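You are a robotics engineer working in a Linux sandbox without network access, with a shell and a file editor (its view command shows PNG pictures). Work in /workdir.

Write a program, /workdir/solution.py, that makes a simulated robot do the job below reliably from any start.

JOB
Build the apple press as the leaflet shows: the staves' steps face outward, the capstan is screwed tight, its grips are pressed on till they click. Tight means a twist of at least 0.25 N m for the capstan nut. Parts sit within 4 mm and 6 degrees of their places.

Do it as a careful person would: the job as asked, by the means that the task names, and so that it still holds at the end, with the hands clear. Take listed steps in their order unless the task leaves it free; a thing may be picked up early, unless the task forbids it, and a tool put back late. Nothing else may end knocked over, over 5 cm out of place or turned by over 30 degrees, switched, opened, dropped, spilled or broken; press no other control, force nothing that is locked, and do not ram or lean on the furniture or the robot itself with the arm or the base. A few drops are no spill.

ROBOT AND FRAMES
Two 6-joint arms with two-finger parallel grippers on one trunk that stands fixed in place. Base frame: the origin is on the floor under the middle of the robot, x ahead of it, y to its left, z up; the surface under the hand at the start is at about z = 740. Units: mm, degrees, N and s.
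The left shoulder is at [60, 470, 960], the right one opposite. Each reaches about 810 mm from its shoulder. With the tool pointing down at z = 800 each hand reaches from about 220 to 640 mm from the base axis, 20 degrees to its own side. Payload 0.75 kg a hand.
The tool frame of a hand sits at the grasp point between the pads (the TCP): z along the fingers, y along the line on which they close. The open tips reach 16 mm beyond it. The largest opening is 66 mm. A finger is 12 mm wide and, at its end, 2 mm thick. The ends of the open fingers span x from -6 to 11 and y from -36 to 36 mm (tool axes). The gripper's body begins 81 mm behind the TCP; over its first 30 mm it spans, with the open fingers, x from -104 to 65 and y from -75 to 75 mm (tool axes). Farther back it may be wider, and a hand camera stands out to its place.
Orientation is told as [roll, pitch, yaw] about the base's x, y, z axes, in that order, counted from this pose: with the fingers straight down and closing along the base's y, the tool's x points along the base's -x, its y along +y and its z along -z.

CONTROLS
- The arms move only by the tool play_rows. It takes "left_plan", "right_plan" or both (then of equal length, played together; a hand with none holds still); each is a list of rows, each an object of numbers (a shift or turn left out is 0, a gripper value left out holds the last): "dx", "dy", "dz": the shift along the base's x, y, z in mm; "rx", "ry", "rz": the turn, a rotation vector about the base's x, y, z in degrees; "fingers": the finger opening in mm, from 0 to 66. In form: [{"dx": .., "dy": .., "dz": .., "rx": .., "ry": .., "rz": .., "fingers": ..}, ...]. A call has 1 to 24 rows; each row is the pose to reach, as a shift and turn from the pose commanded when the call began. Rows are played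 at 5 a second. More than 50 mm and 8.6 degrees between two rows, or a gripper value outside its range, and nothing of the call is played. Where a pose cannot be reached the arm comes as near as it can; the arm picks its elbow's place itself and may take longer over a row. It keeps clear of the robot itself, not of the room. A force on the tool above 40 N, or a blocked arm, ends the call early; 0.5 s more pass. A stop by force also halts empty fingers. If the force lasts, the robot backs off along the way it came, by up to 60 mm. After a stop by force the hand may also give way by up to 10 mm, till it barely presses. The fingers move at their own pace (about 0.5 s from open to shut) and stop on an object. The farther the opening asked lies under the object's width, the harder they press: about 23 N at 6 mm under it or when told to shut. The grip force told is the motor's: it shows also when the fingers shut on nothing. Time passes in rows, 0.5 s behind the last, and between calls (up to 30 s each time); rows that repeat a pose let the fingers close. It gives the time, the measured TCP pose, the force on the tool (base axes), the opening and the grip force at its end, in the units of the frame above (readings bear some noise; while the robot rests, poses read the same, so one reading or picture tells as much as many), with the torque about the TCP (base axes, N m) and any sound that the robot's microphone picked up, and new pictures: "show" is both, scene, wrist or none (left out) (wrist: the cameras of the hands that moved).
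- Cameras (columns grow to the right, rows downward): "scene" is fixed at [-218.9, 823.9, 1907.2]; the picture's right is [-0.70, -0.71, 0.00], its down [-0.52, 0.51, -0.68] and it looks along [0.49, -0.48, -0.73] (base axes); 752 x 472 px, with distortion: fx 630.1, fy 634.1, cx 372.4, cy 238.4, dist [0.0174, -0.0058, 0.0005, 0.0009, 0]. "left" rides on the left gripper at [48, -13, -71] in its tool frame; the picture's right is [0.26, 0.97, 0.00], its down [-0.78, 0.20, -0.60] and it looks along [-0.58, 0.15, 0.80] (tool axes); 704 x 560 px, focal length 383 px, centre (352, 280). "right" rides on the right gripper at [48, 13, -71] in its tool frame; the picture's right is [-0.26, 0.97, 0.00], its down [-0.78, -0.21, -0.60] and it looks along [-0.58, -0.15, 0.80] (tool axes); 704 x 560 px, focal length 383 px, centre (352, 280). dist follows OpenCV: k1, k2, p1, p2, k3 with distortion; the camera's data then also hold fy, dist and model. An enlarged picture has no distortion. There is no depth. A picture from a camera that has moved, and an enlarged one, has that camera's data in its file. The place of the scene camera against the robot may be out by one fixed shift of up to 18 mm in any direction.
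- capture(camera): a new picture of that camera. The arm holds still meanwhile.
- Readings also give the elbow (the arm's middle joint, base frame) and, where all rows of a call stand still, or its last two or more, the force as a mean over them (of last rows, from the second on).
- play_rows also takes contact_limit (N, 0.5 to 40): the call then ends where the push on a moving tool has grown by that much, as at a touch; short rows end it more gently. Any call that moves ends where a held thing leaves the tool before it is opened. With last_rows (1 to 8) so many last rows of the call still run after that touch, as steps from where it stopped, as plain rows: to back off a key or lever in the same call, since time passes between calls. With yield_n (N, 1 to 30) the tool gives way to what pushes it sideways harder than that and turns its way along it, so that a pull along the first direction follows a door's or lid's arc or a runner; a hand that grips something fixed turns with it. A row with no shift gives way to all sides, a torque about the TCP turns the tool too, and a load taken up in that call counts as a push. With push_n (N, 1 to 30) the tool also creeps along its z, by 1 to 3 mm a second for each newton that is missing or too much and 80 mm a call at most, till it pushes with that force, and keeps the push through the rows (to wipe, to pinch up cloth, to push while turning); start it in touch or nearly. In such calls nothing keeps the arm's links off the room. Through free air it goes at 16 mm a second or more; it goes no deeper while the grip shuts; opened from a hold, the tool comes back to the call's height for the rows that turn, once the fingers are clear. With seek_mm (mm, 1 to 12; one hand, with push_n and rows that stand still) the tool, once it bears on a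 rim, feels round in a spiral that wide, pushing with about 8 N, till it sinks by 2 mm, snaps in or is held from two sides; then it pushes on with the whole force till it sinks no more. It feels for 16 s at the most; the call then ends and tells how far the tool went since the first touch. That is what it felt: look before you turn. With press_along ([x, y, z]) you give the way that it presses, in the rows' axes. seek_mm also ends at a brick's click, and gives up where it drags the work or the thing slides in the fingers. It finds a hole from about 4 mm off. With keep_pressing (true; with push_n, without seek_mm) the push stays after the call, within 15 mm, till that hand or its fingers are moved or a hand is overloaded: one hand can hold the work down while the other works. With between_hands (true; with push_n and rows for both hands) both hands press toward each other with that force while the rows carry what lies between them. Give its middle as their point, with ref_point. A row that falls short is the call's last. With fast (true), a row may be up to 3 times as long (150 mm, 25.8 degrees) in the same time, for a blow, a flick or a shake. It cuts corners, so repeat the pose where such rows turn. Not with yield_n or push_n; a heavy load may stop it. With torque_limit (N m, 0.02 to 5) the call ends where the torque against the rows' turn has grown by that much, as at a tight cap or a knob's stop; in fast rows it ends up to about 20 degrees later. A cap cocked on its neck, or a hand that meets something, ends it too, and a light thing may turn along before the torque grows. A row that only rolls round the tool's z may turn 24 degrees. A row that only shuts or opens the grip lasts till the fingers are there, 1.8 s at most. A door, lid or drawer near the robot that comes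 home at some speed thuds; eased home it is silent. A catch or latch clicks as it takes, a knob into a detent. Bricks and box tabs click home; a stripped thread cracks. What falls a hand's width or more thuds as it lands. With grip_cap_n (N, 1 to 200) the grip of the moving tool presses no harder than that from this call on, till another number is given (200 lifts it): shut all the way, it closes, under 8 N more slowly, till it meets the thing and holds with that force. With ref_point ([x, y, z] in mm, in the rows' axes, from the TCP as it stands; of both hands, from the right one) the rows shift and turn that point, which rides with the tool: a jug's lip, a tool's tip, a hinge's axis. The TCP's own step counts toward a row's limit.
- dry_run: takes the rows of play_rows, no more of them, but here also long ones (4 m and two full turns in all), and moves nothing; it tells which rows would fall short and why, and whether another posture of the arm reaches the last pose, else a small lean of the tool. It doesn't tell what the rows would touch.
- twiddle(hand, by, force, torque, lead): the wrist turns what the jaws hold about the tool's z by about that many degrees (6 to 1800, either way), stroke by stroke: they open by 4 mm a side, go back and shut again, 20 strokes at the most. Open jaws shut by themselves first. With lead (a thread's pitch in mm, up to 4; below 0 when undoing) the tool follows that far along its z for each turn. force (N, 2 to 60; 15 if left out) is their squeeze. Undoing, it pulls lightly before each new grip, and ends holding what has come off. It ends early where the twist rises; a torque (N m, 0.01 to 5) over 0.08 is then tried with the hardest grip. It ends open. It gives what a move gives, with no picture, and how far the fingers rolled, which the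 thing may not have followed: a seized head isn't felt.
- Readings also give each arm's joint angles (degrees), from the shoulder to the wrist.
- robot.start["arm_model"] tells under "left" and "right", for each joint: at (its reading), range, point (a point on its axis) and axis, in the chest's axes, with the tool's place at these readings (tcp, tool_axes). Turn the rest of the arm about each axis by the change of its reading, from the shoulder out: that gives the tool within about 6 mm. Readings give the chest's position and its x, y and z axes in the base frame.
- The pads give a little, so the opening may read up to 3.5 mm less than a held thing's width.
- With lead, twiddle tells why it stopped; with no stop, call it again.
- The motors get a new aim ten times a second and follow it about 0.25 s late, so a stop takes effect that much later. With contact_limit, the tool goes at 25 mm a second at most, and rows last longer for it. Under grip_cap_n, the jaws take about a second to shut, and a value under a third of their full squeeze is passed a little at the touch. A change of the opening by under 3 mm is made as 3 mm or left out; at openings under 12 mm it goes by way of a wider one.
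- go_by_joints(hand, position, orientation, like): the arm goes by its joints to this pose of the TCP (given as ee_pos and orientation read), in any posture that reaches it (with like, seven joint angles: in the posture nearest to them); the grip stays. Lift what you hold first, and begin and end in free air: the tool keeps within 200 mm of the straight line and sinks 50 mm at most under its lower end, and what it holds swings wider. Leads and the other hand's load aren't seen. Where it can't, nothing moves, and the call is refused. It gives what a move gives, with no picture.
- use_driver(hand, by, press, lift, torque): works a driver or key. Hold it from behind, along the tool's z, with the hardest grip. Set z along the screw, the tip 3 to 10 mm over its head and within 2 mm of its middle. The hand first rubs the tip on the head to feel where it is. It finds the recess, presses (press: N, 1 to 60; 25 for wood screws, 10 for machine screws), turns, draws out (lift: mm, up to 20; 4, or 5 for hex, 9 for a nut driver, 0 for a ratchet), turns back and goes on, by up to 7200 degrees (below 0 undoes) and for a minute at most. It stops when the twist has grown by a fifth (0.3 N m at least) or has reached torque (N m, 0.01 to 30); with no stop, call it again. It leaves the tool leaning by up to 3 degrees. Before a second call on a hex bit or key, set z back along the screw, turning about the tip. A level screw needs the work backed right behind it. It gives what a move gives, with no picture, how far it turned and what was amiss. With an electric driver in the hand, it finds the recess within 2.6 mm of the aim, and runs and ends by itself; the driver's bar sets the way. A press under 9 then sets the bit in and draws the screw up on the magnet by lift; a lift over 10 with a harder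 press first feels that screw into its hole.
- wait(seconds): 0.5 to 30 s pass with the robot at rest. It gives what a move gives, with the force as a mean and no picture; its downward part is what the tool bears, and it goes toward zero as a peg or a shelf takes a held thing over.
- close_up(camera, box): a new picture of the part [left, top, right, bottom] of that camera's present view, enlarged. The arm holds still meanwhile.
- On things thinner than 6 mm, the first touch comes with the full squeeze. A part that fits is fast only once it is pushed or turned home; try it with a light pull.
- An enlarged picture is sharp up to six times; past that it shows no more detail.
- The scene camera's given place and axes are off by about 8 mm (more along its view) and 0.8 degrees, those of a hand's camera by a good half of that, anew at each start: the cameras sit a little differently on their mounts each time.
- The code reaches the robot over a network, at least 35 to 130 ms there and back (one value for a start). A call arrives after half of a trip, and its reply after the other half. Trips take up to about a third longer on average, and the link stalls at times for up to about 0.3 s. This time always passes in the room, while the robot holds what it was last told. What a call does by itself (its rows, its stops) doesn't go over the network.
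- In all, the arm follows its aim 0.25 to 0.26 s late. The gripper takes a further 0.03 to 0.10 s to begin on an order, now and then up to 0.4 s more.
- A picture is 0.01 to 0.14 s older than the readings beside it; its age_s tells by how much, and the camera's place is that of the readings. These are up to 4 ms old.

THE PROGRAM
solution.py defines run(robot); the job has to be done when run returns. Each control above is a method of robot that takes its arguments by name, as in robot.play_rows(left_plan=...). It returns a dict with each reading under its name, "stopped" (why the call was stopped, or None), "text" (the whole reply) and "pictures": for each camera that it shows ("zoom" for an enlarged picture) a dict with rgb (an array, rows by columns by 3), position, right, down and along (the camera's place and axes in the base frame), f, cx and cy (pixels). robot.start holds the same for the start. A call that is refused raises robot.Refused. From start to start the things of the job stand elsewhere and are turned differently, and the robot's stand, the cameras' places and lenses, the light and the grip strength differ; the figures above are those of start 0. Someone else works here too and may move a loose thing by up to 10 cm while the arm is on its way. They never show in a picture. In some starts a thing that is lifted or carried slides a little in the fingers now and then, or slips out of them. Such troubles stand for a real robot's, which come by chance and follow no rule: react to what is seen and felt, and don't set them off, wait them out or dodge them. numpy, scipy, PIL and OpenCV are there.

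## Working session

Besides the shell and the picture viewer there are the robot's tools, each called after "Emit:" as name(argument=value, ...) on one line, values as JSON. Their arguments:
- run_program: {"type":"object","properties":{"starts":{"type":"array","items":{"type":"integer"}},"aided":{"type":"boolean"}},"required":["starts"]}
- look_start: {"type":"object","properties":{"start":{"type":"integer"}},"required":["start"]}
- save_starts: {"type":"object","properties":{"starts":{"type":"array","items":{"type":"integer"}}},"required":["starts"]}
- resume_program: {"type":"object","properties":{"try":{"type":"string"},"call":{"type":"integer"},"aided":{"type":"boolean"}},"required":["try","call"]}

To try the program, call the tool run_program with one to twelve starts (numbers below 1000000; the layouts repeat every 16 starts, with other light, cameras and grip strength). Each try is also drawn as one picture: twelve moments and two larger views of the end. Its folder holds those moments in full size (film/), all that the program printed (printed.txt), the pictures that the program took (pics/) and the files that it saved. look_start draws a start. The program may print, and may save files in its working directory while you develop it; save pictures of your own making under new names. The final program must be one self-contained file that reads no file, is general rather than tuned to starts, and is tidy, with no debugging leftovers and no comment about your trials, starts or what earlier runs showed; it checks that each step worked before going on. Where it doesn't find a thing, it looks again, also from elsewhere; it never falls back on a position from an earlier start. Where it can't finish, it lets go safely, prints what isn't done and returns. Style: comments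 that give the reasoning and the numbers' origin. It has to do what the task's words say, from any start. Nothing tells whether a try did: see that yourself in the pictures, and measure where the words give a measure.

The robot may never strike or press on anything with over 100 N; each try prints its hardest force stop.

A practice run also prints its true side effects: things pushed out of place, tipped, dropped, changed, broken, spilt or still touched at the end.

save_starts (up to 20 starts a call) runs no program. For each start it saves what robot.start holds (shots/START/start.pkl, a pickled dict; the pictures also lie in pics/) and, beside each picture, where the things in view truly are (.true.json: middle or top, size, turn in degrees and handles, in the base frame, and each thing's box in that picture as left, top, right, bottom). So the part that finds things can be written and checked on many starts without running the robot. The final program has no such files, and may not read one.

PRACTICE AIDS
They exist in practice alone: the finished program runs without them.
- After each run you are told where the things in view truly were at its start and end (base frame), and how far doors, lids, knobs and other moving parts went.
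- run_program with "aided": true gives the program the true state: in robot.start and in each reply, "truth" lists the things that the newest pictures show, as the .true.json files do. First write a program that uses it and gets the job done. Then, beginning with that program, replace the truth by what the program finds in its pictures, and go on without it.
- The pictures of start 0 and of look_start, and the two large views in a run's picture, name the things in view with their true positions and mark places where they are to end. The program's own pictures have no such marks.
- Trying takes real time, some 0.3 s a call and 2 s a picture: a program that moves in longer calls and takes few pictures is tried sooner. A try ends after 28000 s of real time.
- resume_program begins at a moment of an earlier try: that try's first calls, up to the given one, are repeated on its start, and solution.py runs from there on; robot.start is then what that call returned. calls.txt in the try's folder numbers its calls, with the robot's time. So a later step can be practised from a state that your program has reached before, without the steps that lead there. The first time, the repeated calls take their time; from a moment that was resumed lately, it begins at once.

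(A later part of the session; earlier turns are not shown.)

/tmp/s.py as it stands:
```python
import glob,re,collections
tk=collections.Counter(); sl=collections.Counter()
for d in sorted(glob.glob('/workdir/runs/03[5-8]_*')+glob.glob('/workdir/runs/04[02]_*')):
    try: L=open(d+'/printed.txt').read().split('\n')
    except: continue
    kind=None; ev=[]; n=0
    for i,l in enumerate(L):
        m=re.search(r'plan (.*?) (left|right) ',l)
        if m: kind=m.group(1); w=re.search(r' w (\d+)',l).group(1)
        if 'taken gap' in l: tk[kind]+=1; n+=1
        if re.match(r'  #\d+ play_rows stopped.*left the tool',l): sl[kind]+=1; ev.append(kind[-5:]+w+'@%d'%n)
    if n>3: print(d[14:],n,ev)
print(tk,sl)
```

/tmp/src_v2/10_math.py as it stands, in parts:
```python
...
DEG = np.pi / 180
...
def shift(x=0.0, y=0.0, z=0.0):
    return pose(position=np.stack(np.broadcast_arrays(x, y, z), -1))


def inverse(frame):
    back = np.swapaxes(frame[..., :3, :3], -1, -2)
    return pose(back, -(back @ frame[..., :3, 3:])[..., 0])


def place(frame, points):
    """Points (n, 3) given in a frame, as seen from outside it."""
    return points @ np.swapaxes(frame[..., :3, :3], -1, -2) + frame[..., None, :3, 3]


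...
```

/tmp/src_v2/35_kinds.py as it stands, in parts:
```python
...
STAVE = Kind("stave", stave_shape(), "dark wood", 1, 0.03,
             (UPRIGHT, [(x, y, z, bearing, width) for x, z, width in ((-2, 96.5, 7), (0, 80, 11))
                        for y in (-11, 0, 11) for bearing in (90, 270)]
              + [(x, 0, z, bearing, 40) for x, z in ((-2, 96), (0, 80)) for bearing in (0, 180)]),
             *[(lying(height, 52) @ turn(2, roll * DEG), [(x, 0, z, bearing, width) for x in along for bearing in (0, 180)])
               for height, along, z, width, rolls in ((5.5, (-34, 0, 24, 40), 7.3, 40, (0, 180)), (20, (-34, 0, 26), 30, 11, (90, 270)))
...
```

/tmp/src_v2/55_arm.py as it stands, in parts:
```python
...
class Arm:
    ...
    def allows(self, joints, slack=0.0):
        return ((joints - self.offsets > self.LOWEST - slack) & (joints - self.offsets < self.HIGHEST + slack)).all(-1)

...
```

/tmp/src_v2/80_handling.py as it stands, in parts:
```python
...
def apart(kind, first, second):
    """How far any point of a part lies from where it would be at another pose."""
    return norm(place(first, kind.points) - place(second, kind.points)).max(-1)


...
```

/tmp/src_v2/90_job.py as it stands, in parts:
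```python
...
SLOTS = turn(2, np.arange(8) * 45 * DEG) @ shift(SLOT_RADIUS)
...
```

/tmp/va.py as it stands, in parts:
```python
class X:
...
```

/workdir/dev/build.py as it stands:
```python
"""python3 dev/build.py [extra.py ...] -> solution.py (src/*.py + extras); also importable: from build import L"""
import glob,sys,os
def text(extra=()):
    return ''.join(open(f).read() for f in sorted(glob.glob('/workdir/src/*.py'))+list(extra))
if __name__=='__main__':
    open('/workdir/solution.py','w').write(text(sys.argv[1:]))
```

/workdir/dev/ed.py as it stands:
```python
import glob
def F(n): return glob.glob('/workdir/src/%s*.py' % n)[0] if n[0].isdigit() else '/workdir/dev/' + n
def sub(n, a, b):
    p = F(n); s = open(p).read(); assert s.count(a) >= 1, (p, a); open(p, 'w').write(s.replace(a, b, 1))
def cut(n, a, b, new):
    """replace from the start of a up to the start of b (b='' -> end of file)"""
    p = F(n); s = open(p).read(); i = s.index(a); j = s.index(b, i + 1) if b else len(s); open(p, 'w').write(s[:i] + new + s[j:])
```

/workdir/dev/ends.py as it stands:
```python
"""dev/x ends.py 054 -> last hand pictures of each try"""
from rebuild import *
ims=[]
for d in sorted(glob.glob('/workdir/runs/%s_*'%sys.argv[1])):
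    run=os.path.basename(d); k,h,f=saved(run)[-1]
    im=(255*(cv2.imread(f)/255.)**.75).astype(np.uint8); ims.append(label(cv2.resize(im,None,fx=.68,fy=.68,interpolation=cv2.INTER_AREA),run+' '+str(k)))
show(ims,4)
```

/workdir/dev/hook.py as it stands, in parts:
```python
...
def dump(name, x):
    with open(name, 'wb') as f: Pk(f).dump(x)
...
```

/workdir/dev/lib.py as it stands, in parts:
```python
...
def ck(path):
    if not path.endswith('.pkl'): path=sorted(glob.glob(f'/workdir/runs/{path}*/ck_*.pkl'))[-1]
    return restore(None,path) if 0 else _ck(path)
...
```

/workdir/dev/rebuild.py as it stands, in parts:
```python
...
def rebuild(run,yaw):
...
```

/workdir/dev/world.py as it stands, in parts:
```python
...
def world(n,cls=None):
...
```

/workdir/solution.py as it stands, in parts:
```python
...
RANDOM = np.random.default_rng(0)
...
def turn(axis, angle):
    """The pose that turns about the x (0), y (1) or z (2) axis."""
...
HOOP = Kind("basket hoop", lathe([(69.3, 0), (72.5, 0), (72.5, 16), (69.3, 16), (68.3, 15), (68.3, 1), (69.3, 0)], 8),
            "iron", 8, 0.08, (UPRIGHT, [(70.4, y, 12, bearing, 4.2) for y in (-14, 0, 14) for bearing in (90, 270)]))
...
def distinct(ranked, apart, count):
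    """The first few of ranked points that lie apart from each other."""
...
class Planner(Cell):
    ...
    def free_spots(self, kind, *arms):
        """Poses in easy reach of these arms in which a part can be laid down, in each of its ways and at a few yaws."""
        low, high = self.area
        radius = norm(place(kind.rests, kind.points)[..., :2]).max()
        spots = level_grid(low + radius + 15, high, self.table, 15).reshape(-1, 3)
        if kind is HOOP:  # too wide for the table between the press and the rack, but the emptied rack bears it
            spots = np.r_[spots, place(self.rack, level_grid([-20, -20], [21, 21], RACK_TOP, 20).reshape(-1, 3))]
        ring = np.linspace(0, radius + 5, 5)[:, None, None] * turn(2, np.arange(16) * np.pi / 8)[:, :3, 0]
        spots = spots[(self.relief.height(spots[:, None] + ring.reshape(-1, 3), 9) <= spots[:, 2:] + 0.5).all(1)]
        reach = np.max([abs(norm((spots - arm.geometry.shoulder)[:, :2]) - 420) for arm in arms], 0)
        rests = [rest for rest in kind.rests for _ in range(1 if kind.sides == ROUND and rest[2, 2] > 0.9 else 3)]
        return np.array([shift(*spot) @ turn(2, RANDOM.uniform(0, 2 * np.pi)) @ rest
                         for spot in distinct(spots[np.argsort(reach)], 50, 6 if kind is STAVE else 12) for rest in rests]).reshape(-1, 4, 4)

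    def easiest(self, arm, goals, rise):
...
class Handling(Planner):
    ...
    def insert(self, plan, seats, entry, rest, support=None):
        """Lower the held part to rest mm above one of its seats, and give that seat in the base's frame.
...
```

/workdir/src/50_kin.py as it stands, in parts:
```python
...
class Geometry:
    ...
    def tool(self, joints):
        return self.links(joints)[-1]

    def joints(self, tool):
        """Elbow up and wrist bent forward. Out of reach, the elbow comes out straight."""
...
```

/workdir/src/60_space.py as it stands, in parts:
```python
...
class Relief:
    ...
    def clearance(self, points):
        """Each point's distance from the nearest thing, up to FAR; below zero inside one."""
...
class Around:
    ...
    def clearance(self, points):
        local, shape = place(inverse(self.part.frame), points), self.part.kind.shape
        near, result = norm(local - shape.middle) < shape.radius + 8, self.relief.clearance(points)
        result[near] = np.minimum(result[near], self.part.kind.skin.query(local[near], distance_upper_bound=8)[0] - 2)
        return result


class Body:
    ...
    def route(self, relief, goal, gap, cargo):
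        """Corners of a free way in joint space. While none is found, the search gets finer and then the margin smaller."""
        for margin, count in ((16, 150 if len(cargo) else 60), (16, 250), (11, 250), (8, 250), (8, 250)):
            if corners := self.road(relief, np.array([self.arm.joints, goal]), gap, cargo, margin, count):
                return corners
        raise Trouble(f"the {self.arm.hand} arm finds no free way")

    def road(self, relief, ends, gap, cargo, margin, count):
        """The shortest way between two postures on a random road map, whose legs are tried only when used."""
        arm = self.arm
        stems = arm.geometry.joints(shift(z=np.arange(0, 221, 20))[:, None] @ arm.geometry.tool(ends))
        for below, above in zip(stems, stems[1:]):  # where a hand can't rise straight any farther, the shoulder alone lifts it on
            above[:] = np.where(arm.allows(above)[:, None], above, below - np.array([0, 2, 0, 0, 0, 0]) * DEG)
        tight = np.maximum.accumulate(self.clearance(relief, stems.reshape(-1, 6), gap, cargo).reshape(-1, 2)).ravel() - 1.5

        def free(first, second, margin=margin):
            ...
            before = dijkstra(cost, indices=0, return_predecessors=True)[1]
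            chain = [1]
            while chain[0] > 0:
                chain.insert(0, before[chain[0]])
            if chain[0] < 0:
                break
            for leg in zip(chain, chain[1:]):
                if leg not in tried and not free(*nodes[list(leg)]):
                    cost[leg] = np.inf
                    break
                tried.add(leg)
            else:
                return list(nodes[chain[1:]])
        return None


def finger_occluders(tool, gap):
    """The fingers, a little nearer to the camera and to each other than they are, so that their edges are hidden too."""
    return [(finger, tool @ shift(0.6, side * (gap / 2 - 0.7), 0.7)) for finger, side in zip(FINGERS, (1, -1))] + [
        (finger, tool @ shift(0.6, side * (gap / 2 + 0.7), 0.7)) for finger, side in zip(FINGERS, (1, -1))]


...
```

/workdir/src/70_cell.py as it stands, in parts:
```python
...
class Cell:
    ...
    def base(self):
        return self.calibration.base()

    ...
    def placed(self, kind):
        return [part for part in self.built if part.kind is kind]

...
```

```bash
cd /workdir && export OMP_NUM_THREADS=1 OPENBLAS_NUM_THREADS=1; cat > /tmp/mk.py <<'E'
s=open('/workdir/src/60_space.py').read()
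s=s[s.index('    def road('):s.index('def finger_occluders')]
def variant(name,*pairs):
    t=s
    for a,b in pairs:
        assert a in t,a; t=t.replace(a,b)
    open('/tmp/%s.py'%name,'w').write('class X:\n'+t+'\nBody.road=X.road\n')
variant('v0')
variant('va',("                    cost[leg] = np.inf\n","                    cost[leg] = np.inf\n                    cost[:, leg] += 20\n"))
variant('vb',("                    cost[leg] = np.inf\n","                    cost[leg] = np.inf\n                    cost[:, [k for k in leg if k > 13]] += 25\n"))
E
python3 /tmp/mk.py; cat > /tmp/e.py <<'E'
from lib import *
c=ck('/workdir/runs/059_start122/ck_0378.pkl'); arm=c.arms['left']; held=arm.held
empty=[s for s in SLOTS if all(apart(STAVE,s,p.frame)>20 for p in c.placed(STAVE))]
cargo=place(held.frame,held.kind.points)
for s in empty:
    q=arm.geometry.joints(shift(z=36)@c.base@s@inverse(held.frame))
    if not arm.allows(q): continue
    print((arm.joints/DEG).round(),(q/DEG).round())
    st=arm.geometry.joints(shift(z=np.arange(0,221,20))[:,None]@arm.geometry.tool(np.array([arm.joints,q]))); print(np.where(arm.allows(st),c.bodies['left'].clearance(c.relief,st.reshape(-1,6),arm.gap,cargo).reshape(-1,2),np.nan).T.round())
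    for v in sys.argv[1:]:
        exec(open('/tmp/%s.py'%v).read()); out=[]
        for k in range(5):
            t=time.time()
            try: cs=c.bodies['left'].route(c.relief,q,arm.gap,cargo); out.append('%d:%.0fs'%(len(cs),time.time()-t))
            except Trouble: out.append('FAIL')
        print(v,out)
E
(dev/x /tmp/e.py v0 > /tmp/va.out & dev/x /tmp/e.py va vb > /tmp/vb.out; wait); cat /tmp/va.out /tmp/vb.out
```

```text
[ 18.  -5. 137. -32.  62. 127.] [-43.  16.  97.  -3.  37.   4.]
[[11. 17. 17. 17. 17. 17. 17. 17. 17. 17. 17. 17.]
 [ 8.  8.  8.  8. 14. 17. 17. 17. 17. 17. 17. 17.]]
v0 ['3:3s', '3:2s', '3:2s', '3:2s', '3:18s']
[ 18.  -5. 137. -32.  62. 127.] [-51.  31.  74.  26.  58. -60.]
[[11. 17. 17. 17. 17. 17. 17. 17. 17. 17. 17. 17.]
 [ 8.  8.  8.  8. 14. 17. 17. 17. 17. nan nan nan]]
v0 ['FAIL', 'FAIL', 'FAIL', 'FAIL', 'FAIL']
[ 18.  -5. 137. -32.  62. 127.] [-43.  16.  97.  -3.  37.   4.]
[[11. 17. 17. 17. 17. 17. 17. 17. 17. 17. 17. 17.]
 [ 8.  8.  8.  8. 14. 17. 17. 17. 17. 17. 17. 17.]]
va ['3:2s', '3:2s', '3:2s', '3:2s', '2:2s']
vb ['3:2s', '3:3s', '3:2s', '3:4s', '3:3s']
[ 18.  -5. 137. -32.  62. 127.] [-51.  31.  74.  26.  58. -60.]
[[11. 17. 17. 17. 17. 17. 17. 17. 17. 17. 17. 17.]
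 [ 8.  8.  8.  8. 14. 17. 17. 17. 17. nan nan nan]]
va ['3:2s', '3:3s', '3:4s', '3:3s', '3:3s']
vb ['2:13s', '3:16s', '3:3s', '2:8s', 'FAIL']
```

```bash
cd /workdir && export OMP_NUM_THREADS=1 OPENBLAS_NUM_THREADS=1; sed 's/cost\[:, leg\] += 20/cost[:, leg] += 10/' /tmp/va.py > /tmp/vb.py; (dev/x rt3.py /tmp/va.py > /tmp/va.out 2>&1 & dev/x rt3.py /tmp/vb.py > /tmp/vb.out 2>&1; wait); cat /tmp/va.out /tmp/vb.out | grep start | sed 's/\.0//g; s/  */ /g; s/\[\[.*\]\]//'; paste <(grep -v start /tmp/va.out) <(grep -v start /tmp/vb.out); grep -a -B8 -A3 "things round the stave" runs/059_start119/printed.txt | cut -c1-330
```

```text
200 fail 0	200 fail 0
peak [ 52.6  90.7 189.  205.  214.3 300.1]	peak [ 52.6  93.5 189.  201.4 210.8 306. ]
edge [ 43.8  72.7 153.7 209.5 260.  260.1]	edge [ 43.8  72.7 153.7 209.5 260.  301.1]
length [ 193.   387.3  688.   913.6 1108.6 1591.9]	length [ 193.   379.6  676.8  900.8 1124.3 1438.5]
legs [2. 2. 2. 3. 3. 3.]	legs [2. 2. 2. 3. 3. 4.]
cpu [0.  0.1 0.3 0.6 1.2 4.6]	cpu [0.  0.1 0.3 0.6 1.3 6.5]
tilt [ 0.   0.4  9.6 16.2 29.  74.9]	tilt [ 0.   0.7  9.6 16.9 29.  74.2]
basket hoop [ 1. 11. 14. 15. 20.]	basket hoop [ 3. 13. 15. 18. 27.]
capstan grip [ 3. 10. 15. 18. 24.]	capstan grip [ 3.  9. 16. 22. 28.]
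capstan nut [ 2.  6. 17. 28. 32.]	capstan nut [ 3.  5. 16. 24. 25.]
pressing board [11. 20. 41. 69. 75.]	pressing board [ 8. 17. 44. 59. 74.]
spacer block [ 6. 12. 16. 19. 50.]	spacer block [ 5. 12. 15. 25. 39.]
stave [ 2.  9. 15. 30. 63.]	stave [ 3. 10. 18. 30. 65.]
strainer plate [ 5.  9. 16. 30. 36.]	strainer plate [ 4.  9. 19. 27. 32.]
thrust collar [ 1.  5. 12. 20. 69.]	thrust collar [ 1.  3.  9. 21. 70.]
    #251 down [0.1 0.5 0.5] gap 38.7
     fit refit stave 0.93/69 [ 0.2 -0.1 -0.1] [-0.2  0.2  0.1]
     refit True [ 46.8 -46.7  -0.1] yaw -44.9 [0.2 0.2]
checkpoint 254 
== #254 t=694 cpu=52 stand a stave in a slot (15)
  #254 plan stave left final 1.1 w 11 at [430. 361. 745.] lean 30/30
     fit measure stave 0.82/107 [-7.6 -1.7 -0.1] [ 0.  -0.5 -0.2]
     fit measure stave 0.53/113 [ 0.1  0.  -0.1] [ 0.   0.1 -0.2]
Trying to stand a stave in a slot: things round the stave aren't where they were.
checkpoint 258 trouble
== #258 t=709 cpu=54 stand a stave in a slot (15)
  #258 plan stave left final 1.0 w 11 at [422. 359. 745.] lean 40/40
     fit measure stave 0.88/159 [8.1 1.9 0.9] [0.1 0.3 0.2]
     fit measure stave 0.48/137 [ 5.3 -1.8 -0.1] [-0.   0.1 -3.2]
Trying to stand a stave in a slot: things round the stave aren't where they were.
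checkpoint 260 trouble
== #260 t=714 cpu=57 stand a stave in a slot (15)
  #260 plan stave left final 0.7 w 11 at [430. 361. 746.] lean 30/30
```

```bash
cd /workdir && python3 - <<'E'
import sys; sys.path.insert(0,'/workdir/dev')
from ed import *
sub('60',"                    cost[leg] = np.inf\n","                    cost[leg] = np.inf\n                    cost[:, leg] += 15  # their other legs are likely to be blocked too\n")
E
python3 dev/build.py; sed -n '/def route/,/return None/p' solution.py; wc solution.py; python3 -m pyflakes solution.py 2>&1 | head; awk 'length>140' solution.py | wc -l; grep -n "open(\|pickle\|truth\|imwrite\|start [0-9]" solution.py; cp solution.py dev/final_v3.py; cp -r src /tmp/src_v3
```

```text
    def route(self, relief, goal, gap, cargo):
        """Corners of a free way in joint space. While none is found, the search gets finer and then the margin smaller."""
        for margin, count in ((16, 150 if len(cargo) else 60), (16, 250), (11, 250), (8, 250), (8, 250)):
            if corners := self.road(relief, np.array([self.arm.joints, goal]), gap, cargo, margin, count):
                return corners
        raise Trouble(f"the {self.arm.hand} arm finds no free way")

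    def road(self, relief, ends, gap, cargo, margin, count):
        """The shortest way between two postures on a random road map, whose legs are tried only when used."""
        arm = self.arm
        stems = arm.geometry.joints(shift(z=np.arange(0, 221, 20))[:, None] @ arm.geometry.tool(ends))
        for below, above in zip(stems, stems[1:]):  # where a hand can't rise straight any farther, the shoulder alone lifts it on
            above[:] = np.where(arm.allows(above)[:, None], above, below - np.array([0, 2, 0, 0, 0, 0]) * DEG)
        tight = np.maximum.accumulate(self.clearance(relief, stems.reshape(-1, 6), gap, cargo).reshape(-1, 2)).ravel() - 1.5

        def free(first, second, margin=margin):
            path = first + (second - first) * np.linspace(0, 1, int(arm.distance(first, second) / 12) + 3)[:, None]
            # Near an end that is itself in a tight place, and straight above it, the margin starts from what there is.
            needed = tight + 0.2 * np.maximum(arm.distance(path[:, None], stems.reshape(-1, 6)) - 10, 0)
            return (self.clearance(relief, path, gap, cargo) >= np.minimum(needed.min(1), margin)).all()

        if free(*ends):
            return [ends[1]]
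        shares, ups = RANDOM.uniform(-0.1, 1.1, (count, 1)).clip(0, 1), arm.geometry.tool(ends)[:, 2, :3]
        # Most of the detours lift the hand and draw it in.
        nodes = (ends[0] + (ends[1] - ends[0]) * shares
                 + RANDOM.normal([0, -12, 3, 0, -4, 0], [6, 9, 12, 9, 12, 9], (count, 6)) * RANDOM.uniform(0.3, 3.5, (count, 1)) * DEG)
        if len(cargo):  # the same places once more, with the hand turned back so that the part doesn't tip
            tools = arm.geometry.tool(nodes)
            turns = np.cross(unit(ups[0] + (ups[1] - ups[0]) * shares), tools[:, 2, :3])
            nodes = np.r_[nodes, arm.geometry.joints(tools @ nudge(np.c_[0 * turns, turns]))]
        nodes = np.r_[stems[1::2].reshape(-1, 6), nodes[self.clearance(relief, nodes, gap, cargo) > margin]]
        nodes = np.r_[ends, nodes[arm.allows(nodes)]]
        cost, tried = arm.distance(nodes[:, None], nodes) + 60, set()
        if len(cargo):  # a part is carried low and level, so that if it slips it falls a short way and lands as it lay
            tools = arm.geometry.tool(nodes)
            tips = (angle_between(tools[:, None, 2, :3], ups).sum(1) - angle_between(*ups)) / 2
            cost += 4 * np.maximum(place(tools, cargo)[..., 2].min(1) - relief.table - 170, 0) + 8 * np.maximum(tips / DEG - 15, 0)
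        cost[0, 1] = np.inf
        for _ in range(400):
            before = dijkstra(cost, indices=0, return_predecessors=True)[1]
            chain = [1]
            while chain[0] > 0:
                chain.insert(0, before[chain[0]])
            if chain[0] < 0:
                break
            for leg in zip(chain, chain[1:]):
                if leg not in tried and not free(*nodes[list(leg)]):
                    cost[leg] = np.inf
                    cost[:, leg] += 15  # their other legs are likely to be blocked too
                    break
                tried.add(leg)
            else:
                return list(nodes[chain[1:]])
        return None
  2804  18919 153257 solution.py
python3.13: No module named pyflakes
3
```

```bash
cd /workdir && awk 'length>140 {print FILENAME": "FNR": "length": "$0}' src/*.py
```

```text
src/75_planning.py: 159: 141:                          for spot in distinct(spots[np.argsort(reach)], 50, 6 if kind is STAVE else 12) for rest in rests]).reshape(-1, 4, 4)
src/80_handling.py: 16: 141:         """The loose parts of a kind. A lost one is looked for nearby; all over the table too, if no other is left or every one is wanted."""
src/90_job.py: 261: 141:         """Bring a point of a shut hand to one of these spots, from above, in the least awkward way; gives the arm, the point and which spot.
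```

```bash
cd /workdir && python3 - <<'E'
import sys; sys.path.insert(0,'/workdir/dev')
from ed import *
sub('75',"""        return np.array([shift(*spot) @ turn(2, RANDOM.uniform(0, 2 * np.pi)) @ rest
                         for spot in distinct(spots[np.argsort(reach)], 50, 6 if kind is STAVE else 12) for rest in rests]).reshape(-1, 4, 4)
""","""        spots = distinct(spots[np.argsort(reach)], 50, 6 if kind is STAVE else 12)
        return np.array([shift(*spot) @ turn(2, RANDOM.uniform(0, 2 * np.pi)) @ rest for spot in spots for rest in rests]).reshape(-1, 4, 4)
""")
sub('80',"if no other is left or every one is wanted.","if no other is left or all are wanted.")
sub('90',"in the least awkward way; gives the arm, the point and which spot.","in the easiest way; gives the arm, the point and which spot.")
E
python3 dev/build.py; awk 'length>140' solution.py | wc -l; cp solution.py dev/final_v3.py; rm -rf /tmp/src_v3; cp -r src /tmp/src_v3; cat > /tmp/e.py <<'E'
from world import *
c=world(3); print(c.free_spots(STAVE,c.arms['left']).shape,c.free_spots(HOOP,c.arms['left']).shape)
E
dev/x /tmp/e.py; md5sum solution.py
```

```text
0
(90, 4, 4) (36, 4, 4)
4ffdaa3a356aed181ca734f6d873da36  solution.py
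```

Emit:
run_program(starts=[128,129,130,131,132,133,134,135])

```text
start 128: the program ran to its end; ended at 1715 s after 713 calls; force stops 0; side effects: none; picture: runs/060_start128/film.png
truly, at the start (base frame, mm): strainer plate middle [298.0, 220.0, 747.0], turned 135.0 degrees; pressing board middle [392.0, -161.0, 754.0], turned -76.0 degrees; spacer block middle [314.0, 22.0, 753.0], turned 87.0 degrees; spacer block middle [560.0, -266.0, 753.0], turned 31.0 degrees; thrust collar middle [512.0, -105.0, 744.0], turned 137.0 degrees; stave middle [296.0, 440.0, 798.0], turned -90.0 degrees; stave middle [296.0, 360.0, 798.0], turned -90.0 degrees; stave middle [342.0, 440.0, 798.0], turned -90.0 degrees; stave middle [342.0, 360.0, 798.0], turned -90.0 degrees; stave middle [388.0, 440.0, 798.0], turned -90.0 degrees; stave middle [388.0, 360.0, 798.0], turned -90.0 degrees; stave middle [434.0, 440.0, 798.0], turned -90.0 degrees; stave middle [434.0, 360.0, 798.0], turned -90.0 degrees; basket hoop middle [533.0, 467.0, 748.0], turned -173.0 degrees; capstan nut middle [591.0, 20.0, 757.0], turned -89.0 degrees; capstan grip middle [379.0, -309.0, 753.0], turned 144.0 degrees
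truly, at the end (base frame, mm): pressing board middle [485.0, 150.0, 820.0], turned -127.0 degrees; spacer block middle [485.0, 151.0, 847.0], turned 25.0 degrees; spacer block middle [485.0, 150.0, 873.0], turned 72.0 degrees; thrust collar middle [485.0, 149.0, 890.0], turned 152.0 degrees; stave middle [485.0, 84.0, 844.0], turned 0.0 degrees; stave middle [438.0, 104.0, 844.0], turned -45.0 degrees; stave middle [419.0, 151.0, 844.0], turned -90.0 degrees; stave middle [440.0, 196.0, 845.0], turned -135.0 degrees; stave middle [485.0, 216.0, 844.0], turned -180.0 degrees; stave middle [532.0, 103.0, 845.0], turned 45.0 degrees; stave middle [531.0, 197.0, 844.0], turned 135.0 degrees; stave middle [551.0, 150.0, 844.0], turned 90.0 degrees; basket hoop middle [486.0, 149.0, 889.0], turned -135.0 degrees; capstan nut middle [485.0, 150.0, 912.0], turned -97.0 degrees; capstan grip middle [477.0, 91.0, 934.0], turned -156.0 degrees; capstan grip middle [493.0, 209.0, 934.0], turned 99.0 degrees
The press is built.

start 129: the program ran to its end; ended at 2097 s after 849 calls; force stops 0; side effects: none; picture: runs/060_start129/film.png
truly, at the start (base frame, mm): strainer plate middle [353.0, -217.0, 747.0], turned -139.0 degrees; pressing board middle [347.0, -362.0, 754.0], turned -173.0 degrees; spacer block middle [305.0, 79.0, 753.0], turned -66.0 degrees; spacer block middle [489.0, -124.0, 753.0], turned 9.0 degrees; thrust collar middle [634.0, -80.0, 744.0], turned -45.0 degrees; stave middle [296.0, 340.0, 798.0], turned -90.0 degrees; stave middle [296.0, 260.0, 798.0], turned -90.0 degrees; stave middle [342.0, 340.0, 798.0], turned -90.0 degrees; stave middle [342.0, 260.0, 798.0], turned -90.0 degrees; stave middle [388.0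, 340.0, 798.0], turned -90.0 degrees; stave middle [388.0, 260.0, 798.0], turned -90.0 degrees; stave middle [434.0, 340.0, 798.0], turned -90.0 degrees; stave middle [434.0, 260.0, 798.0], turned -90.0 degrees; basket hoop middle [591.0, 371.0, 748.0], turned 53.0 degrees; capstan nut middle [590.0, -417.0, 757.0], turned -87.0 degrees; capstan grip middle [553.0, -298.0, 753.0], turned 17.0 degrees
truly, at the end (base frame, mm): strainer plate middle [484.0, 49.0, 799.0], turned -35.0 degrees; pressing board middle [485.0, 51.0, 820.0], turned 126.0 degrees; spacer block middle [485.0, 50.0, 847.0], turned -139.0 degrees; spacer block middle [486.0, 50.0, 873.0], turned -5.0 degrees; thrust collar middle [484.0, 49.0, 890.0], turned -44.0 degrees; stave middle [419.0, 50.0, 844.0], turned -90.0 degrees; stave middle [441.0, 95.0, 845.0], turned -135.0 degrees; stave middle [438.0, 4.0, 844.0], turned -45.0 degrees; stave middle [551.0, 50.0, 844.0], turned 90.0 degrees; stave middle [485.0, -16.0, 844.0], turned 0.0 degrees; stave middle [485.0, 116.0, 844.0], turned 180.0 degrees; stave middle [531.0, 97.0, 844.0], turned 135.0 degrees; stave middle [531.0, 3.0, 845.0], turned 45.0 degrees; basket hoop middle [484.0, 51.0, 889.0], turned 45.0 degrees; capstan nut middle [485.0, 50.0, 912.0], turned -145.0 degrees; capstan grip middle [436.0, 16.0, 934.0], turned -175.0 degrees
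Trying to stand a stave in a slot: the left arm was stopped: stopped in row 6 (left hand): the held thing left the tool; the commanded pose is now the measured one.
Trying to put the capstan nut on the spindle: the capstan nut doesn't go in.
Trying to put the capstan nut on the spindle: the right arm was stopped: stopped in row 6 (right hand): the held thing left the tool; the commanded pose is now the measured one.
Trying to put a grip on the capstan: the left arm was stopped: stopped in row 6 (left hand): the held thing left the tool; the commanded pose is now the measured one.
The press is built.

start 130: the program ran to its end; ended at 1962 s after 786 calls; force stops 0; side effects: none; picture: runs/060_start130/film.png
truly, at the start (base frame, mm): strainer plate middle [327.0, 128.0, 747.0], turned -10.0 degrees; pressing board middle [323.0, -232.0, 754.0], turned 100.0 degrees; spacer block middle [320.0, -95.0, 753.0], turned -161.0 degrees; spacer block middle [449.0, -189.0, 753.0], turned 59.0 degrees; thrust collar middle [421.0, -99.0, 744.0], turned 17.0 degrees; stave middle [296.0, 340.0, 798.0], turned -90.0 degrees; stave middle [296.0, 260.0, 798.0], turned -90.0 degrees; stave middle [342.0, 340.0, 798.0], turned -90.0 degrees; stave middle [342.0, 260.0, 798.0], turned -90.0 degrees; stave middle [388.0, 340.0, 798.0], turned -90.0 degrees; stave middle [388.0, 260.0, 798.0], turned -90.0 degrees; stave middle [434.0, 340.0, 798.0], turned -90.0 degrees; stave middle [434.0, 260.0, 798.0], turned -90.0 degrees; basket hoop middle [588.0, 376.0, 748.0], turned 15.0 degrees; capstan nut middle [577.0, -205.0, 757.0], turned -75.0 degrees; capstan grip middle [319.0, -333.0, 753.0], turned 12.0 degrees
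truly, at the end (base frame, mm): strainer plate middle [484.0, 51.0, 799.0], turned -54.0 degrees; pressing board middle [484.0, 50.0, 820.0], turned -144.0 degrees; spacer block middle [485.0, 50.0, 847.0], turned -132.0 degrees; spacer block middle [484.0, 50.0, 873.0], turned 151.0 degrees; thrust collar middle [484.0, 50.0, 890.0], turned 79.0 degrees; stave middle [551.0, 50.0, 844.0], turned 90.0 degrees; stave middle [419.0, 50.0, 844.0], turned -89.0 degrees; stave middle [438.0, 3.0, 844.0], turned -45.0 degrees; stave middle [438.0, 96.0, 844.0], turned -135.0 degrees; stave middle [485.0, -16.0, 844.0], turned 0.0 degrees; stave middle [485.0, 116.0, 844.0], turned 180.0 degrees; stave middle [532.0, 97.0, 844.0], turned 135.0 degrees; stave middle [532.0, 4.0, 845.0], turned 45.0 degrees; basket hoop middle [485.0, 50.0, 889.0], turned 0.0 degrees; capstan nut middle [485.0, 50.0, 912.0], turned -129.0 degrees; capstan grip middle [447.0, 4.0, 934.0], turned -120.0 degrees
Trying to stand a stave in a slot: the stave has slid down in the fingers.
The press is built.

start 131: the program ran to its end; ended at 1881 s after 765 calls; force stops 0; side effects: none; picture: runs/060_start131/film.png
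truly, at the start (base frame, mm): strainer plate middle [347.0, -44.0, 747.0], turned -94.0 degrees; pressing board middle [507.0, -55.0, 754.0], turned 114.0 degrees; spacer block middle [304.0, 179.0, 753.0], turned -30.0 degrees; spacer block middle [542.0, -262.0, 753.0], turned 38.0 degrees; thrust collar middle [362.0, 58.0, 744.0], turned 89.0 degrees; stave middle [296.0, 440.0, 798.0], turned -90.0 degrees; stave middle [296.0, 360.0, 798.0], turned -90.0 degrees; stave middle [342.0, 440.0, 798.0], turned -90.0 degrees; stave middle [342.0, 360.0, 798.0], turned -90.0 degrees; stave middle [388.0, 440.0, 798.0], turned -90.0 degrees; stave middle [388.0, 360.0, 798.0], turned -90.0 degrees; stave middle [434.0, 440.0, 798.0], turned -90.0 degrees; stave middle [434.0, 360.0, 798.0], turned -90.0 degrees; basket hoop middle [564.0, 416.0, 748.0], turned 41.0 degrees; capstan nut middle [346.0, -256.0, 757.0], turned -95.0 degrees; capstan grip middle [469.0, -173.0, 753.0], turned 153.0 degrees
truly, at the end (base frame, mm): strainer plate middle [484.0, 150.0, 799.0], turned -91.0 degrees; pressing board middle [485.0, 151.0, 820.0], turned 57.0 degrees; spacer block middle [485.0, 150.0, 847.0], turned 138.0 degrees; spacer block middle [484.0, 150.0, 873.0], turned 114.0 degrees; thrust collar middle [486.0, 150.0, 890.0], turned -115.0 degrees; stave middle [485.0, 84.0, 845.0], turned 0.0 degrees; stave middle [438.0, 103.0, 844.0], turned -45.0 degrees; stave middle [419.0, 150.0, 844.0], turned -90.0 degrees; stave middle [532.0, 103.0, 844.0], turned 45.0 degrees; stave middle [485.0, 215.0, 844.0], turned 180.0 degrees; stave middle [438.0, 197.0, 844.0], turned -135.0 degrees; stave middle [532.0, 197.0, 845.0], turned 135.0 degrees; stave middle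 [551.0, 149.0, 844.0], turned 90.0 degrees; basket hoop middle [484.0, 150.0, 889.0], turned 45.0 degrees; capstan nut middle [485.0, 150.0, 912.0], turned 157.0 degrees; capstan grip middle [430.0, 173.0, 934.0], turned -143.0 degrees
Trying to stand a stave in a slot: the stave has slid down in the fingers.
Trying to put the hoop on the staves: the left arm was stopped: stopped in row 8 (left hand): the held thing left the tool; the commanded pose is now the measured one.
The press is built.

start 132: the program ran to its end; ended at 1760 s after 711 calls; force stops 0; side effects: none; picture: runs/060_start132/film.png
truly, at the start (base frame, mm): strainer plate middle [297.0, -37.0, 747.0], turned 29.0 degrees; pressing board middle [360.0, -203.0, 754.0], turned 147.0 degrees; spacer block middle [708.0, -304.0, 753.0], turned 87.0 degrees; spacer block middle [541.0, -349.0, 753.0], turned -33.0 degrees; thrust collar middle [453.0, -92.0, 744.0], turned 161.0 degrees; stave middle [296.0, 340.0, 798.0], turned -90.0 degrees; stave middle [296.0, 260.0, 798.0], turned -90.0 degrees; stave middle [342.0, 340.0, 798.0], turned -90.0 degrees; stave middle [342.0, 260.0, 798.0], turned -90.0 degrees; stave middle [388.0, 340.0, 798.0], turned -90.0 degrees; stave middle [388.0, 260.0, 798.0], turned -90.0 degrees; stave middle [434.0, 340.0, 798.0], turned -90.0 degrees; stave middle [434.0, 260.0, 798.0], turned -90.0 degrees; basket hoop middle [561.0, 288.0, 748.0], turned 38.0 degrees; capstan nut middle [591.0, -86.0, 757.0], turned 157.0 degrees; capstan grip middle [416.0, -429.0, 753.0], turned 59.0 degrees
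truly, at the end (base frame, mm): strainer plate middle [484.0, 50.0, 799.0], turned 58.0 degrees; pressing board middle [485.0, 50.0, 820.0], turned 34.0 degrees; spacer block middle [485.0, 49.0, 873.0], turned 114.0 degrees; spacer block middle [485.0, 49.0, 847.0], turned 86.0 degrees; thrust collar middle [485.0, 49.0, 890.0], turned 101.0 degrees; stave middle [419.0, 50.0, 844.0], turned -90.0 degrees; stave middle [439.0, 3.0, 844.0], turned -45.0 degrees; stave middle [551.0, 49.0, 845.0], turned 90.0 degrees; stave middle [439.0, 96.0, 844.0], turned -135.0 degrees; stave middle [485.0, -16.0, 845.0], turned 0.0 degrees; stave middle [484.0, 115.0, 844.0], turned 180.0 degrees; stave middle [532.0, 96.0, 844.0], turned 135.0 degrees; stave middle [531.0, 3.0, 844.0], turned 45.0 degrees; basket hoop middle [484.0, 51.0, 889.0], turned 0.0 degrees; capstan nut middle [485.0, 50.0, 912.0], turned 140.0 degrees; capstan grip middle [439.0, 88.0, 934.0], turned -157.0 degrees
Trying to put the pressing board on the spindle: things round the pressing board aren't where they were.
The press is built.

start 133: the program ran to its end; ended at 1844 s after 757 calls; force stops 0; side effects: none; picture: runs/060_start133/film.png
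truly, at the start (base frame, mm): strainer plate middle [387.0, -92.0, 747.0], turned -38.0 degrees; pressing board middle [434.0, -498.0, 754.0], turned 104.0 degrees; spacer block middle [606.0, -115.0, 753.0], turned -42.0 degrees; spacer block middle [359.0, -337.0, 753.0], turned -129.0 degrees; thrust collar middle [569.0, -496.0, 744.0], turned -15.0 degrees; stave middle [346.0, 290.0, 798.0], turned -90.0 degrees; stave middle [346.0, 210.0, 798.0], turned -90.0 degrees; stave middle [392.0, 290.0, 798.0], turned -90.0 degrees; stave middle [392.0, 210.0, 798.0], turned -90.0 degrees; stave middle [438.0, 290.0, 798.0], turned -90.0 degrees; stave middle [438.0, 210.0, 798.0], turned -90.0 degrees; stave middle [484.0, 290.0, 798.0], turned -90.0 degrees; stave middle [484.0, 210.0, 798.0], turned -90.0 degrees; basket hoop middle [682.0, 227.0, 748.0], turned -17.0 degrees; capstan nut middle [560.0, -270.0, 757.0], turned 18.0 degrees; capstan grip middle [355.0, -218.0, 753.0], turned 46.0 degrees
truly, at the end (base frame, mm): strainer plate middle [535.0, 0.0, 799.0], turned -98.0 degrees; pressing board middle [535.0, -1.0, 820.0], turned -126.0 degrees; spacer block middle [534.0, 0.0, 873.0], turned -102.0 degrees; spacer block middle [535.0, 1.0, 847.0], turned 126.0 degrees; thrust collar middle [536.0, -1.0, 890.0], turned -29.0 degrees; stave middle [469.0, 0.0, 845.0], turned -90.0 degrees; stave middle [488.0, -47.0, 844.0], turned -45.0 degrees; stave middle [535.0, 65.0, 845.0], turned -180.0 degrees; stave middle [536.0, -66.0, 844.0], turned 0.0 degrees; stave middle [582.0, 47.0, 844.0], turned 135.0 degrees; stave middle [582.0, -46.0, 845.0], turned 46.0 degrees; stave middle [601.0, 0.0, 845.0], turned 90.0 degrees; stave middle [488.0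, 47.0, 844.0], turned -135.0 degrees; basket hoop middle [535.0, 0.0, 889.0], turned -45.0 degrees; capstan nut middle [535.0, 0.0, 912.0], turned 51.0 degrees; capstan grip middle [573.0, 47.0, 934.0], turned 118.0 degrees
The press is built.

start 134: the program ran to its end; ended at 2077 s after 840 calls; force stops 0; side effects: none; picture: runs/060_start134/film.png
truly, at the start (base frame, mm): strainer plate middle [341.0, -224.0, 747.0], turned 20.0 degrees; pressing board middle [488.0, -385.0, 754.0], turned 179.0 degrees; spacer block middle [494.0, -255.0, 753.0], turned -107.0 degrees; spacer block middle [356.0, -2.0, 753.0], turned -84.0 degrees; thrust collar middle [645.0, -301.0, 744.0], turned 62.0 degrees; stave middle [296.0, 240.0, 798.0], turned -90.0 degrees; stave middle [296.0, 160.0, 798.0], turned -90.0 degrees; stave middle [342.0, 240.0, 798.0], turned -90.0 degrees; stave middle [342.0, 160.0, 798.0], turned -90.0 degrees; stave middle [388.0, 240.0, 798.0], turned -90.0 degrees; stave middle [388.0, 160.0, 798.0], turned -90.0 degrees; stave middle [434.0, 240.0, 798.0], turned -90.0 degrees; stave middle [434.0, 160.0, 798.0], turned -90.0 degrees; basket hoop middle [543.0, 311.0, 748.0], turned 176.0 degrees; capstan nut middle [601.0, -168.0, 757.0], turned 62.0 degrees; capstan grip middle [721.0, -253.0, 753.0], turned 148.0 degrees
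truly, at the end (base frame, mm): stave middle [551.0, -51.0, 844.0], turned 90.0 degrees; stave middle [439.0, -5.0, 845.0], turned -135.0 degrees; stave middle [419.0, -50.0, 844.0], turned -90.0 degrees; stave middle [532.0, -3.0, 844.0], turned 135.0 degrees; stave middle [531.0, -97.0, 845.0], turned 45.0 degrees; basket hoop middle [486.0, -50.0, 889.0], turned 180.0 degrees; capstan nut middle [485.0, -50.0, 912.0], turned 36.0 degrees; capstan grip middle [437.0, -86.0, 934.0], turned 137.0 degrees
Trying to stand a stave in a slot: the stave doesn't sit in its place.
Trying to stand a stave in a slot: the stave doesn't go in.
The press is built.

start 135: the program ran to its end; ended at 1898 s after 778 calls; force stops 0; side effects: none; picture: runs/060_start135/film.png
truly, at the start (base frame, mm): strainer plate middle [341.0, 62.0, 747.0], turned -84.0 degrees; pressing board middle [354.0, -305.0, 754.0], turned -127.0 degrees; spacer block middle [301.0, 224.0, 753.0], turned 128.0 degrees; spacer block middle [637.0, -240.0, 753.0], turned -86.0 degrees; thrust collar middle [706.0, -302.0, 744.0], turned 23.0 degrees; stave middle [296.0, 440.0, 798.0], turned -90.0 degrees; stave middle [296.0, 360.0, 798.0], turned -90.0 degrees; stave middle [342.0, 440.0, 798.0], turned -90.0 degrees; stave middle [342.0, 360.0, 798.0], turned -90.0 degrees; stave middle [388.0, 440.0, 798.0], turned -90.0 degrees; stave middle [388.0, 360.0, 798.0], turned -90.0 degrees; stave middle [434.0, 440.0, 798.0], turned -90.0 degrees; stave middle [434.0, 360.0, 798.0], turned -90.0 degrees; basket hoop middle [569.0, 360.0, 748.0], turned 25.0 degrees; capstan nut middle [576.0, 19.0, 757.0], turned 141.0 degrees; capstan grip middle [612.0, -79.0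, 753.0], turned 44.0 degrees
truly, at the end (base frame, mm): pressing board middle [485.0, 150.0, 820.0], turned 27.0 degrees; spacer block middle [485.0, 149.0, 847.0], turned -51.0 degrees; spacer block middle [485.0, 150.0, 873.0], turned -115.0 degrees; thrust collar middle [485.0, 150.0, 890.0], turned -172.0 degrees; stave middle [485.0, 84.0, 844.0], turned 0.0 degrees; stave middle [439.0, 103.0, 845.0], turned -45.0 degrees; stave middle [419.0, 149.0, 845.0], turned -90.0 degrees; stave middle [485.0, 216.0, 844.0], turned 180.0 degrees; stave middle [439.0, 196.0, 845.0], turned -135.0 degrees; stave middle [532.0, 103.0, 844.0], turned 45.0 degrees; stave middle [532.0, 196.0, 844.0], turned 135.0 degrees; stave middle [551.0, 149.0, 844.0], turned 90.0 degrees; basket hoop middle [485.0, 150.0, 889.0], turned -90.0 degrees; capstan nut middle [485.0, 150.0, 912.0], turned 82.0 degrees; capstan grip middle [493.0, 209.0, 934.0], turned -52.0 degrees; capstan grip middle [477.0, 90.0, 934.0], turned -159.0 degrees
Trying to put the hoop on the staves: the left arm was stopped: stopped in row 10 (left hand): the held thing left the tool; the commanded pose is now the measured one.
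Trying to put the hoop on the staves: the basket hoop has moved.
Trying to put the hoop on the staves: things round the basket hoop aren't where they were.
The press is built.
```

```bash
cd /workdir; dev/x ends.py 060
```

```text
(no output)
```

View /workdir/tmp/m.png

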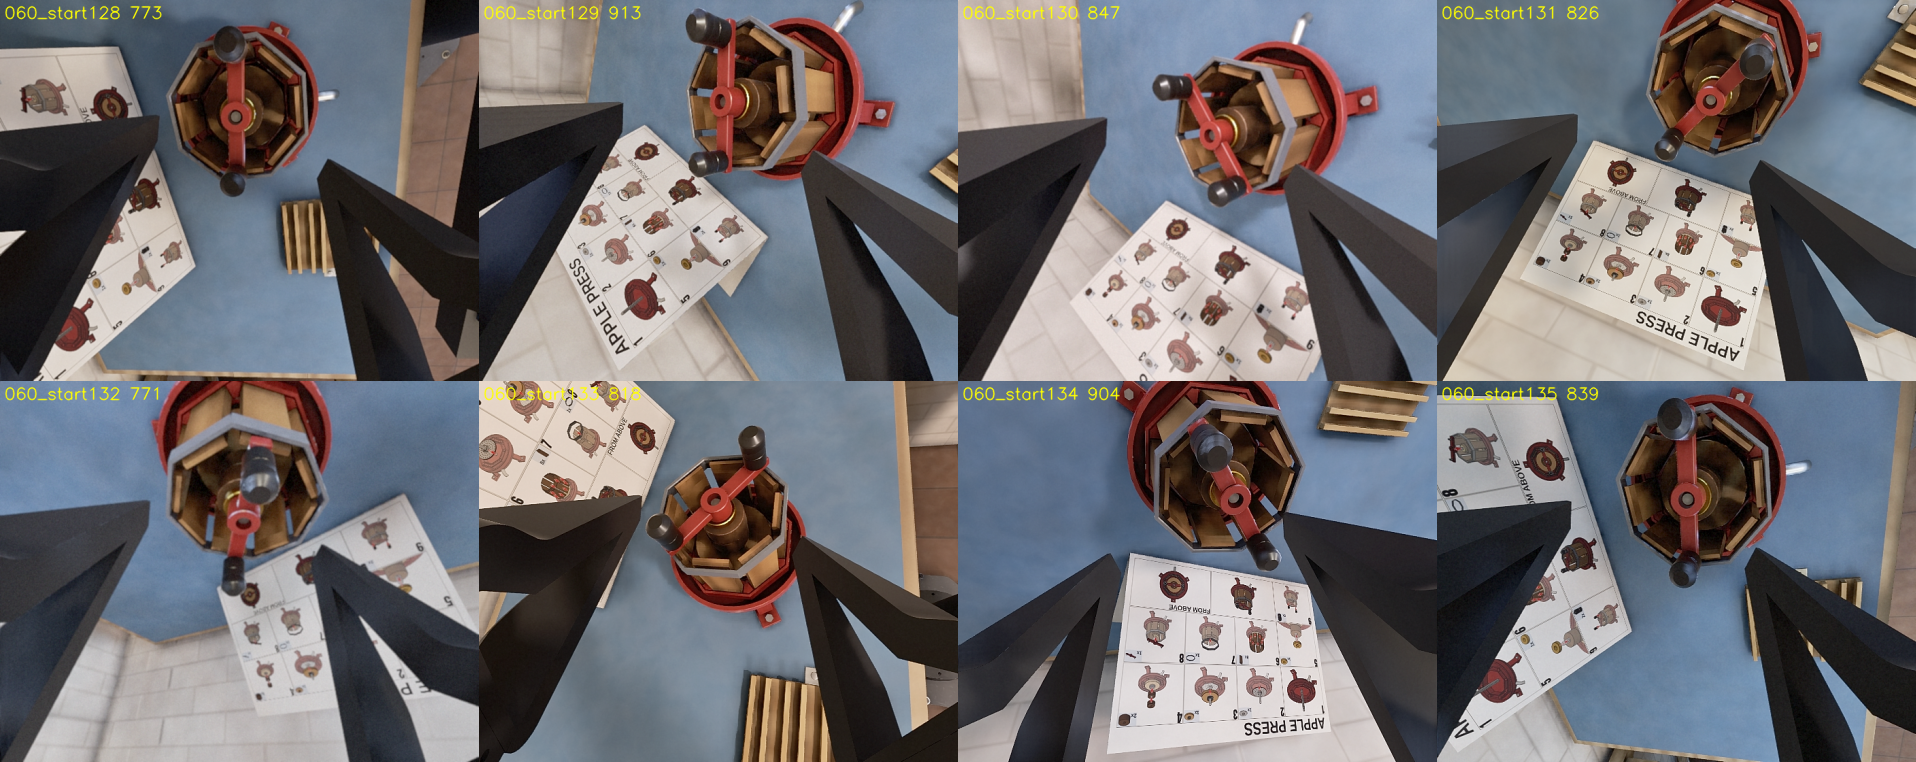

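```bash
cd /workdir && cat src/30_models.py | sed -n 1,80p; grep -n "" runs/060_start129/calls.txt | sed -n '1,3p'; ls runs/060_start129 | head; cat > /tmp/e.py <<'E'
from rebuild import *
run='060_start129'
c=rebuild(run,-145); print(c.base[:3,3])
c.shots=deque(maxlen=60); dump('/workdir/tmp/ck_129.pkl',c)
E
dev/x /tmp/e.py
```

```text
# ---------------------------------------------------------------- the things of the job
# Sizes were measured by laying these shapes over enlarged pictures. Each part's origin
# is the middle of its underside as it sits in the finished press.

BOWL_FLOOR = 52.0  # above the table
SPINDLE_TOP = 119.0  # this and the next above the bowl's floor
SLOT_TOP = 18.0
SLOT_RADIUS = 65.9
STAVE_STEP, STAVE_TOP = 89.0, 105.0
BAR_TOP, PIN_TOP, PIN_RADIUS = 18.3, 34.0, 60.1  # on the capstan nut
NUT_START, NUT_SEAT, PITCH = 114.0, 102.7, 1.8  # the nut's height on the spindle's cone and on the collar, and its fall per turn
GRIP_TOP = 40.2
RACK_TOP = 19.0


def disc(radius, height, bevel=0.8, bore=7.6):
    """Profile of a ring with bevelled outer edges."""
    return [(bore, 0), (radius - bevel, 0), (radius, bevel), (radius, height - bevel),
            (radius - bevel, height), (bore, height), (bore, 0)]


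def base_shape():
    """The press base, from the floor of its bowl: a rim, two eight-sided walls with the slots between, the spindle."""
    def in_corner(points):
        bearing = wrap(np.arctan2(points[:, 1], points[:, 0]), 45 * DEG)
        return (abs(np.sin(bearing)) * norm(points[:, :2]) > 17) & (abs(norm(points[:, :2]) - 69) < 9)

    bowl = lathe([(0, -10), (98.6, -10), (98.6, 15), (97.6, 16), (91.6, 16), (91.6, 0), (0, 0)], 64, 12)
    outer = lathe([(77, 0), (77, SLOT_TOP), (73.6, SLOT_TOP), (71.8, 16), (71.8, 0)], 8, 7)
    inner = lathe([(60, 0), (60, 16), (58.4, SLOT_TOP), (55.8, SLOT_TOP), (55.8, 0)], 8, 7)
    spindle = lathe([(6.9, 0), (6.9, SPINDLE_TOP - 5), (5, SPINDLE_TOP), (0, SPINDLE_TOP)], 32, 7)
    foot = box(60, 122, -12, 12, -BOWL_FLOOR, -40) + box(60, 97, -9, 9, -40, -10)
    spout = box(-136, -95, -7, 7, -37, -2)
    return ((bowl + outer + inner).without_edges(lambda points: in_corner(points) | (points[:, 2] < 14))
            + spindle + (foot.around(3) + spout).without_edges())


def rack_shape():
    """A plate with four grooves along y, and two tabs that bolt it down."""
    groove = box(6.6, 13.5, -73, 73, 6, RACK_TOP).around(2)
    plate = box(-85, 85, -75, 75, 0, 6) + box(-13, 13, -101, 101, 0, 5).without_edges()
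    return sum((groove.moved(shift(x)) for x in (-69, -23, 23, 69)), plate)


def stave_shape():
    """A stave; its step faces along x."""
    return stack([(-5.5, outside, -20, 20, height) for outside, height in
                  ((5.5, 0), (5.5, STAVE_STEP), (1.5, STAVE_STEP), (1.5, 101), (-1.5, STAVE_TOP))], 3.0)


def nut_shape():
    """The capstan nut; its bar lies along x."""
    pin = lathe([(4, BAR_TOP), (4, PIN_TOP - 0.8), (3.2, PIN_TOP), (0, PIN_TOP)], 24, 2.0).moved(shift(PIN_RADIUS))
    bar = box(10, 72.6, -8.1, 8.1, 10, BAR_TOP - 0.2).without_edges(lambda points: points[:, 0] < 16)
    return lathe(disc(14.8, 22, 0.5, 7.4)) + (bar + pin).around(2)


def grip_shape():
    """A grip with its hole down and its tapered, closed end up."""
    return lathe([(0, 17), (4.2, 17), (4.2, 1.3), (5.5, 0), (11.3, 0), (12, 0.7), (11.9, 16.5), (12.8, 33),
                  (12, 35), (7, GRIP_TOP), (0, GRIP_TOP)], 32, 2.0)


def finger_shape():
    """The finger on the tool's +y side with the jaws shut, in tool axes."""
    return stack([(-19, 19, 8, 24, -81), (-20, 20, 7, 24, -66), (-25, 27, 5.5, 25, -59), (-24.5, 29.5, 4.5, 25, -50),
                  (-20, 19.5, 4, 21.5, -36), (-5, 7.5, 0, 2.3, 16)])


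def palm_shape(hand):
    """The rest of a hand: the jaws' rail, the motor and wrist, the camera, and the box on its back."""
    lens = box(-9, 9, -9, 9, -19, -1).moved(camera_mount(hand))
    back = box(-23, 23, -22, 22, -13, 13).moved(shift(-81, 0, -118) @ turn(1, 25 * DEG))
    return (box(-20, 20, -75, 75, -102, -79) + box(-28, 28, -28, 28, -215, -102) + lens + back
            + box(-60, -28, -20, 20, -140, -118) + box(20, 52, -18, 18, -100, -84))


def camera_mount(hand):
1:1 1.0 s go_by_joints
2:2 6.4 s play_rows
3:3 9.4 s play_rows
calls.txt
film
film.png
pics
printed.txt
solution.py
8 left True; 14 left True; 18 left True; 22 left True; 25 left True; 27 left True; 30 left True; 38 right True; 42 right True; 48 right True; 52 right True; 56 right True; 58 right True; 61 right True; 65 right False; 70 left False; 74 left False; 80 left True; 87 right False; 92 right False; 94 right False; 100 right False; 104 right False; 117 right True; 119 right True; [485.21  54.82 791.61]
```

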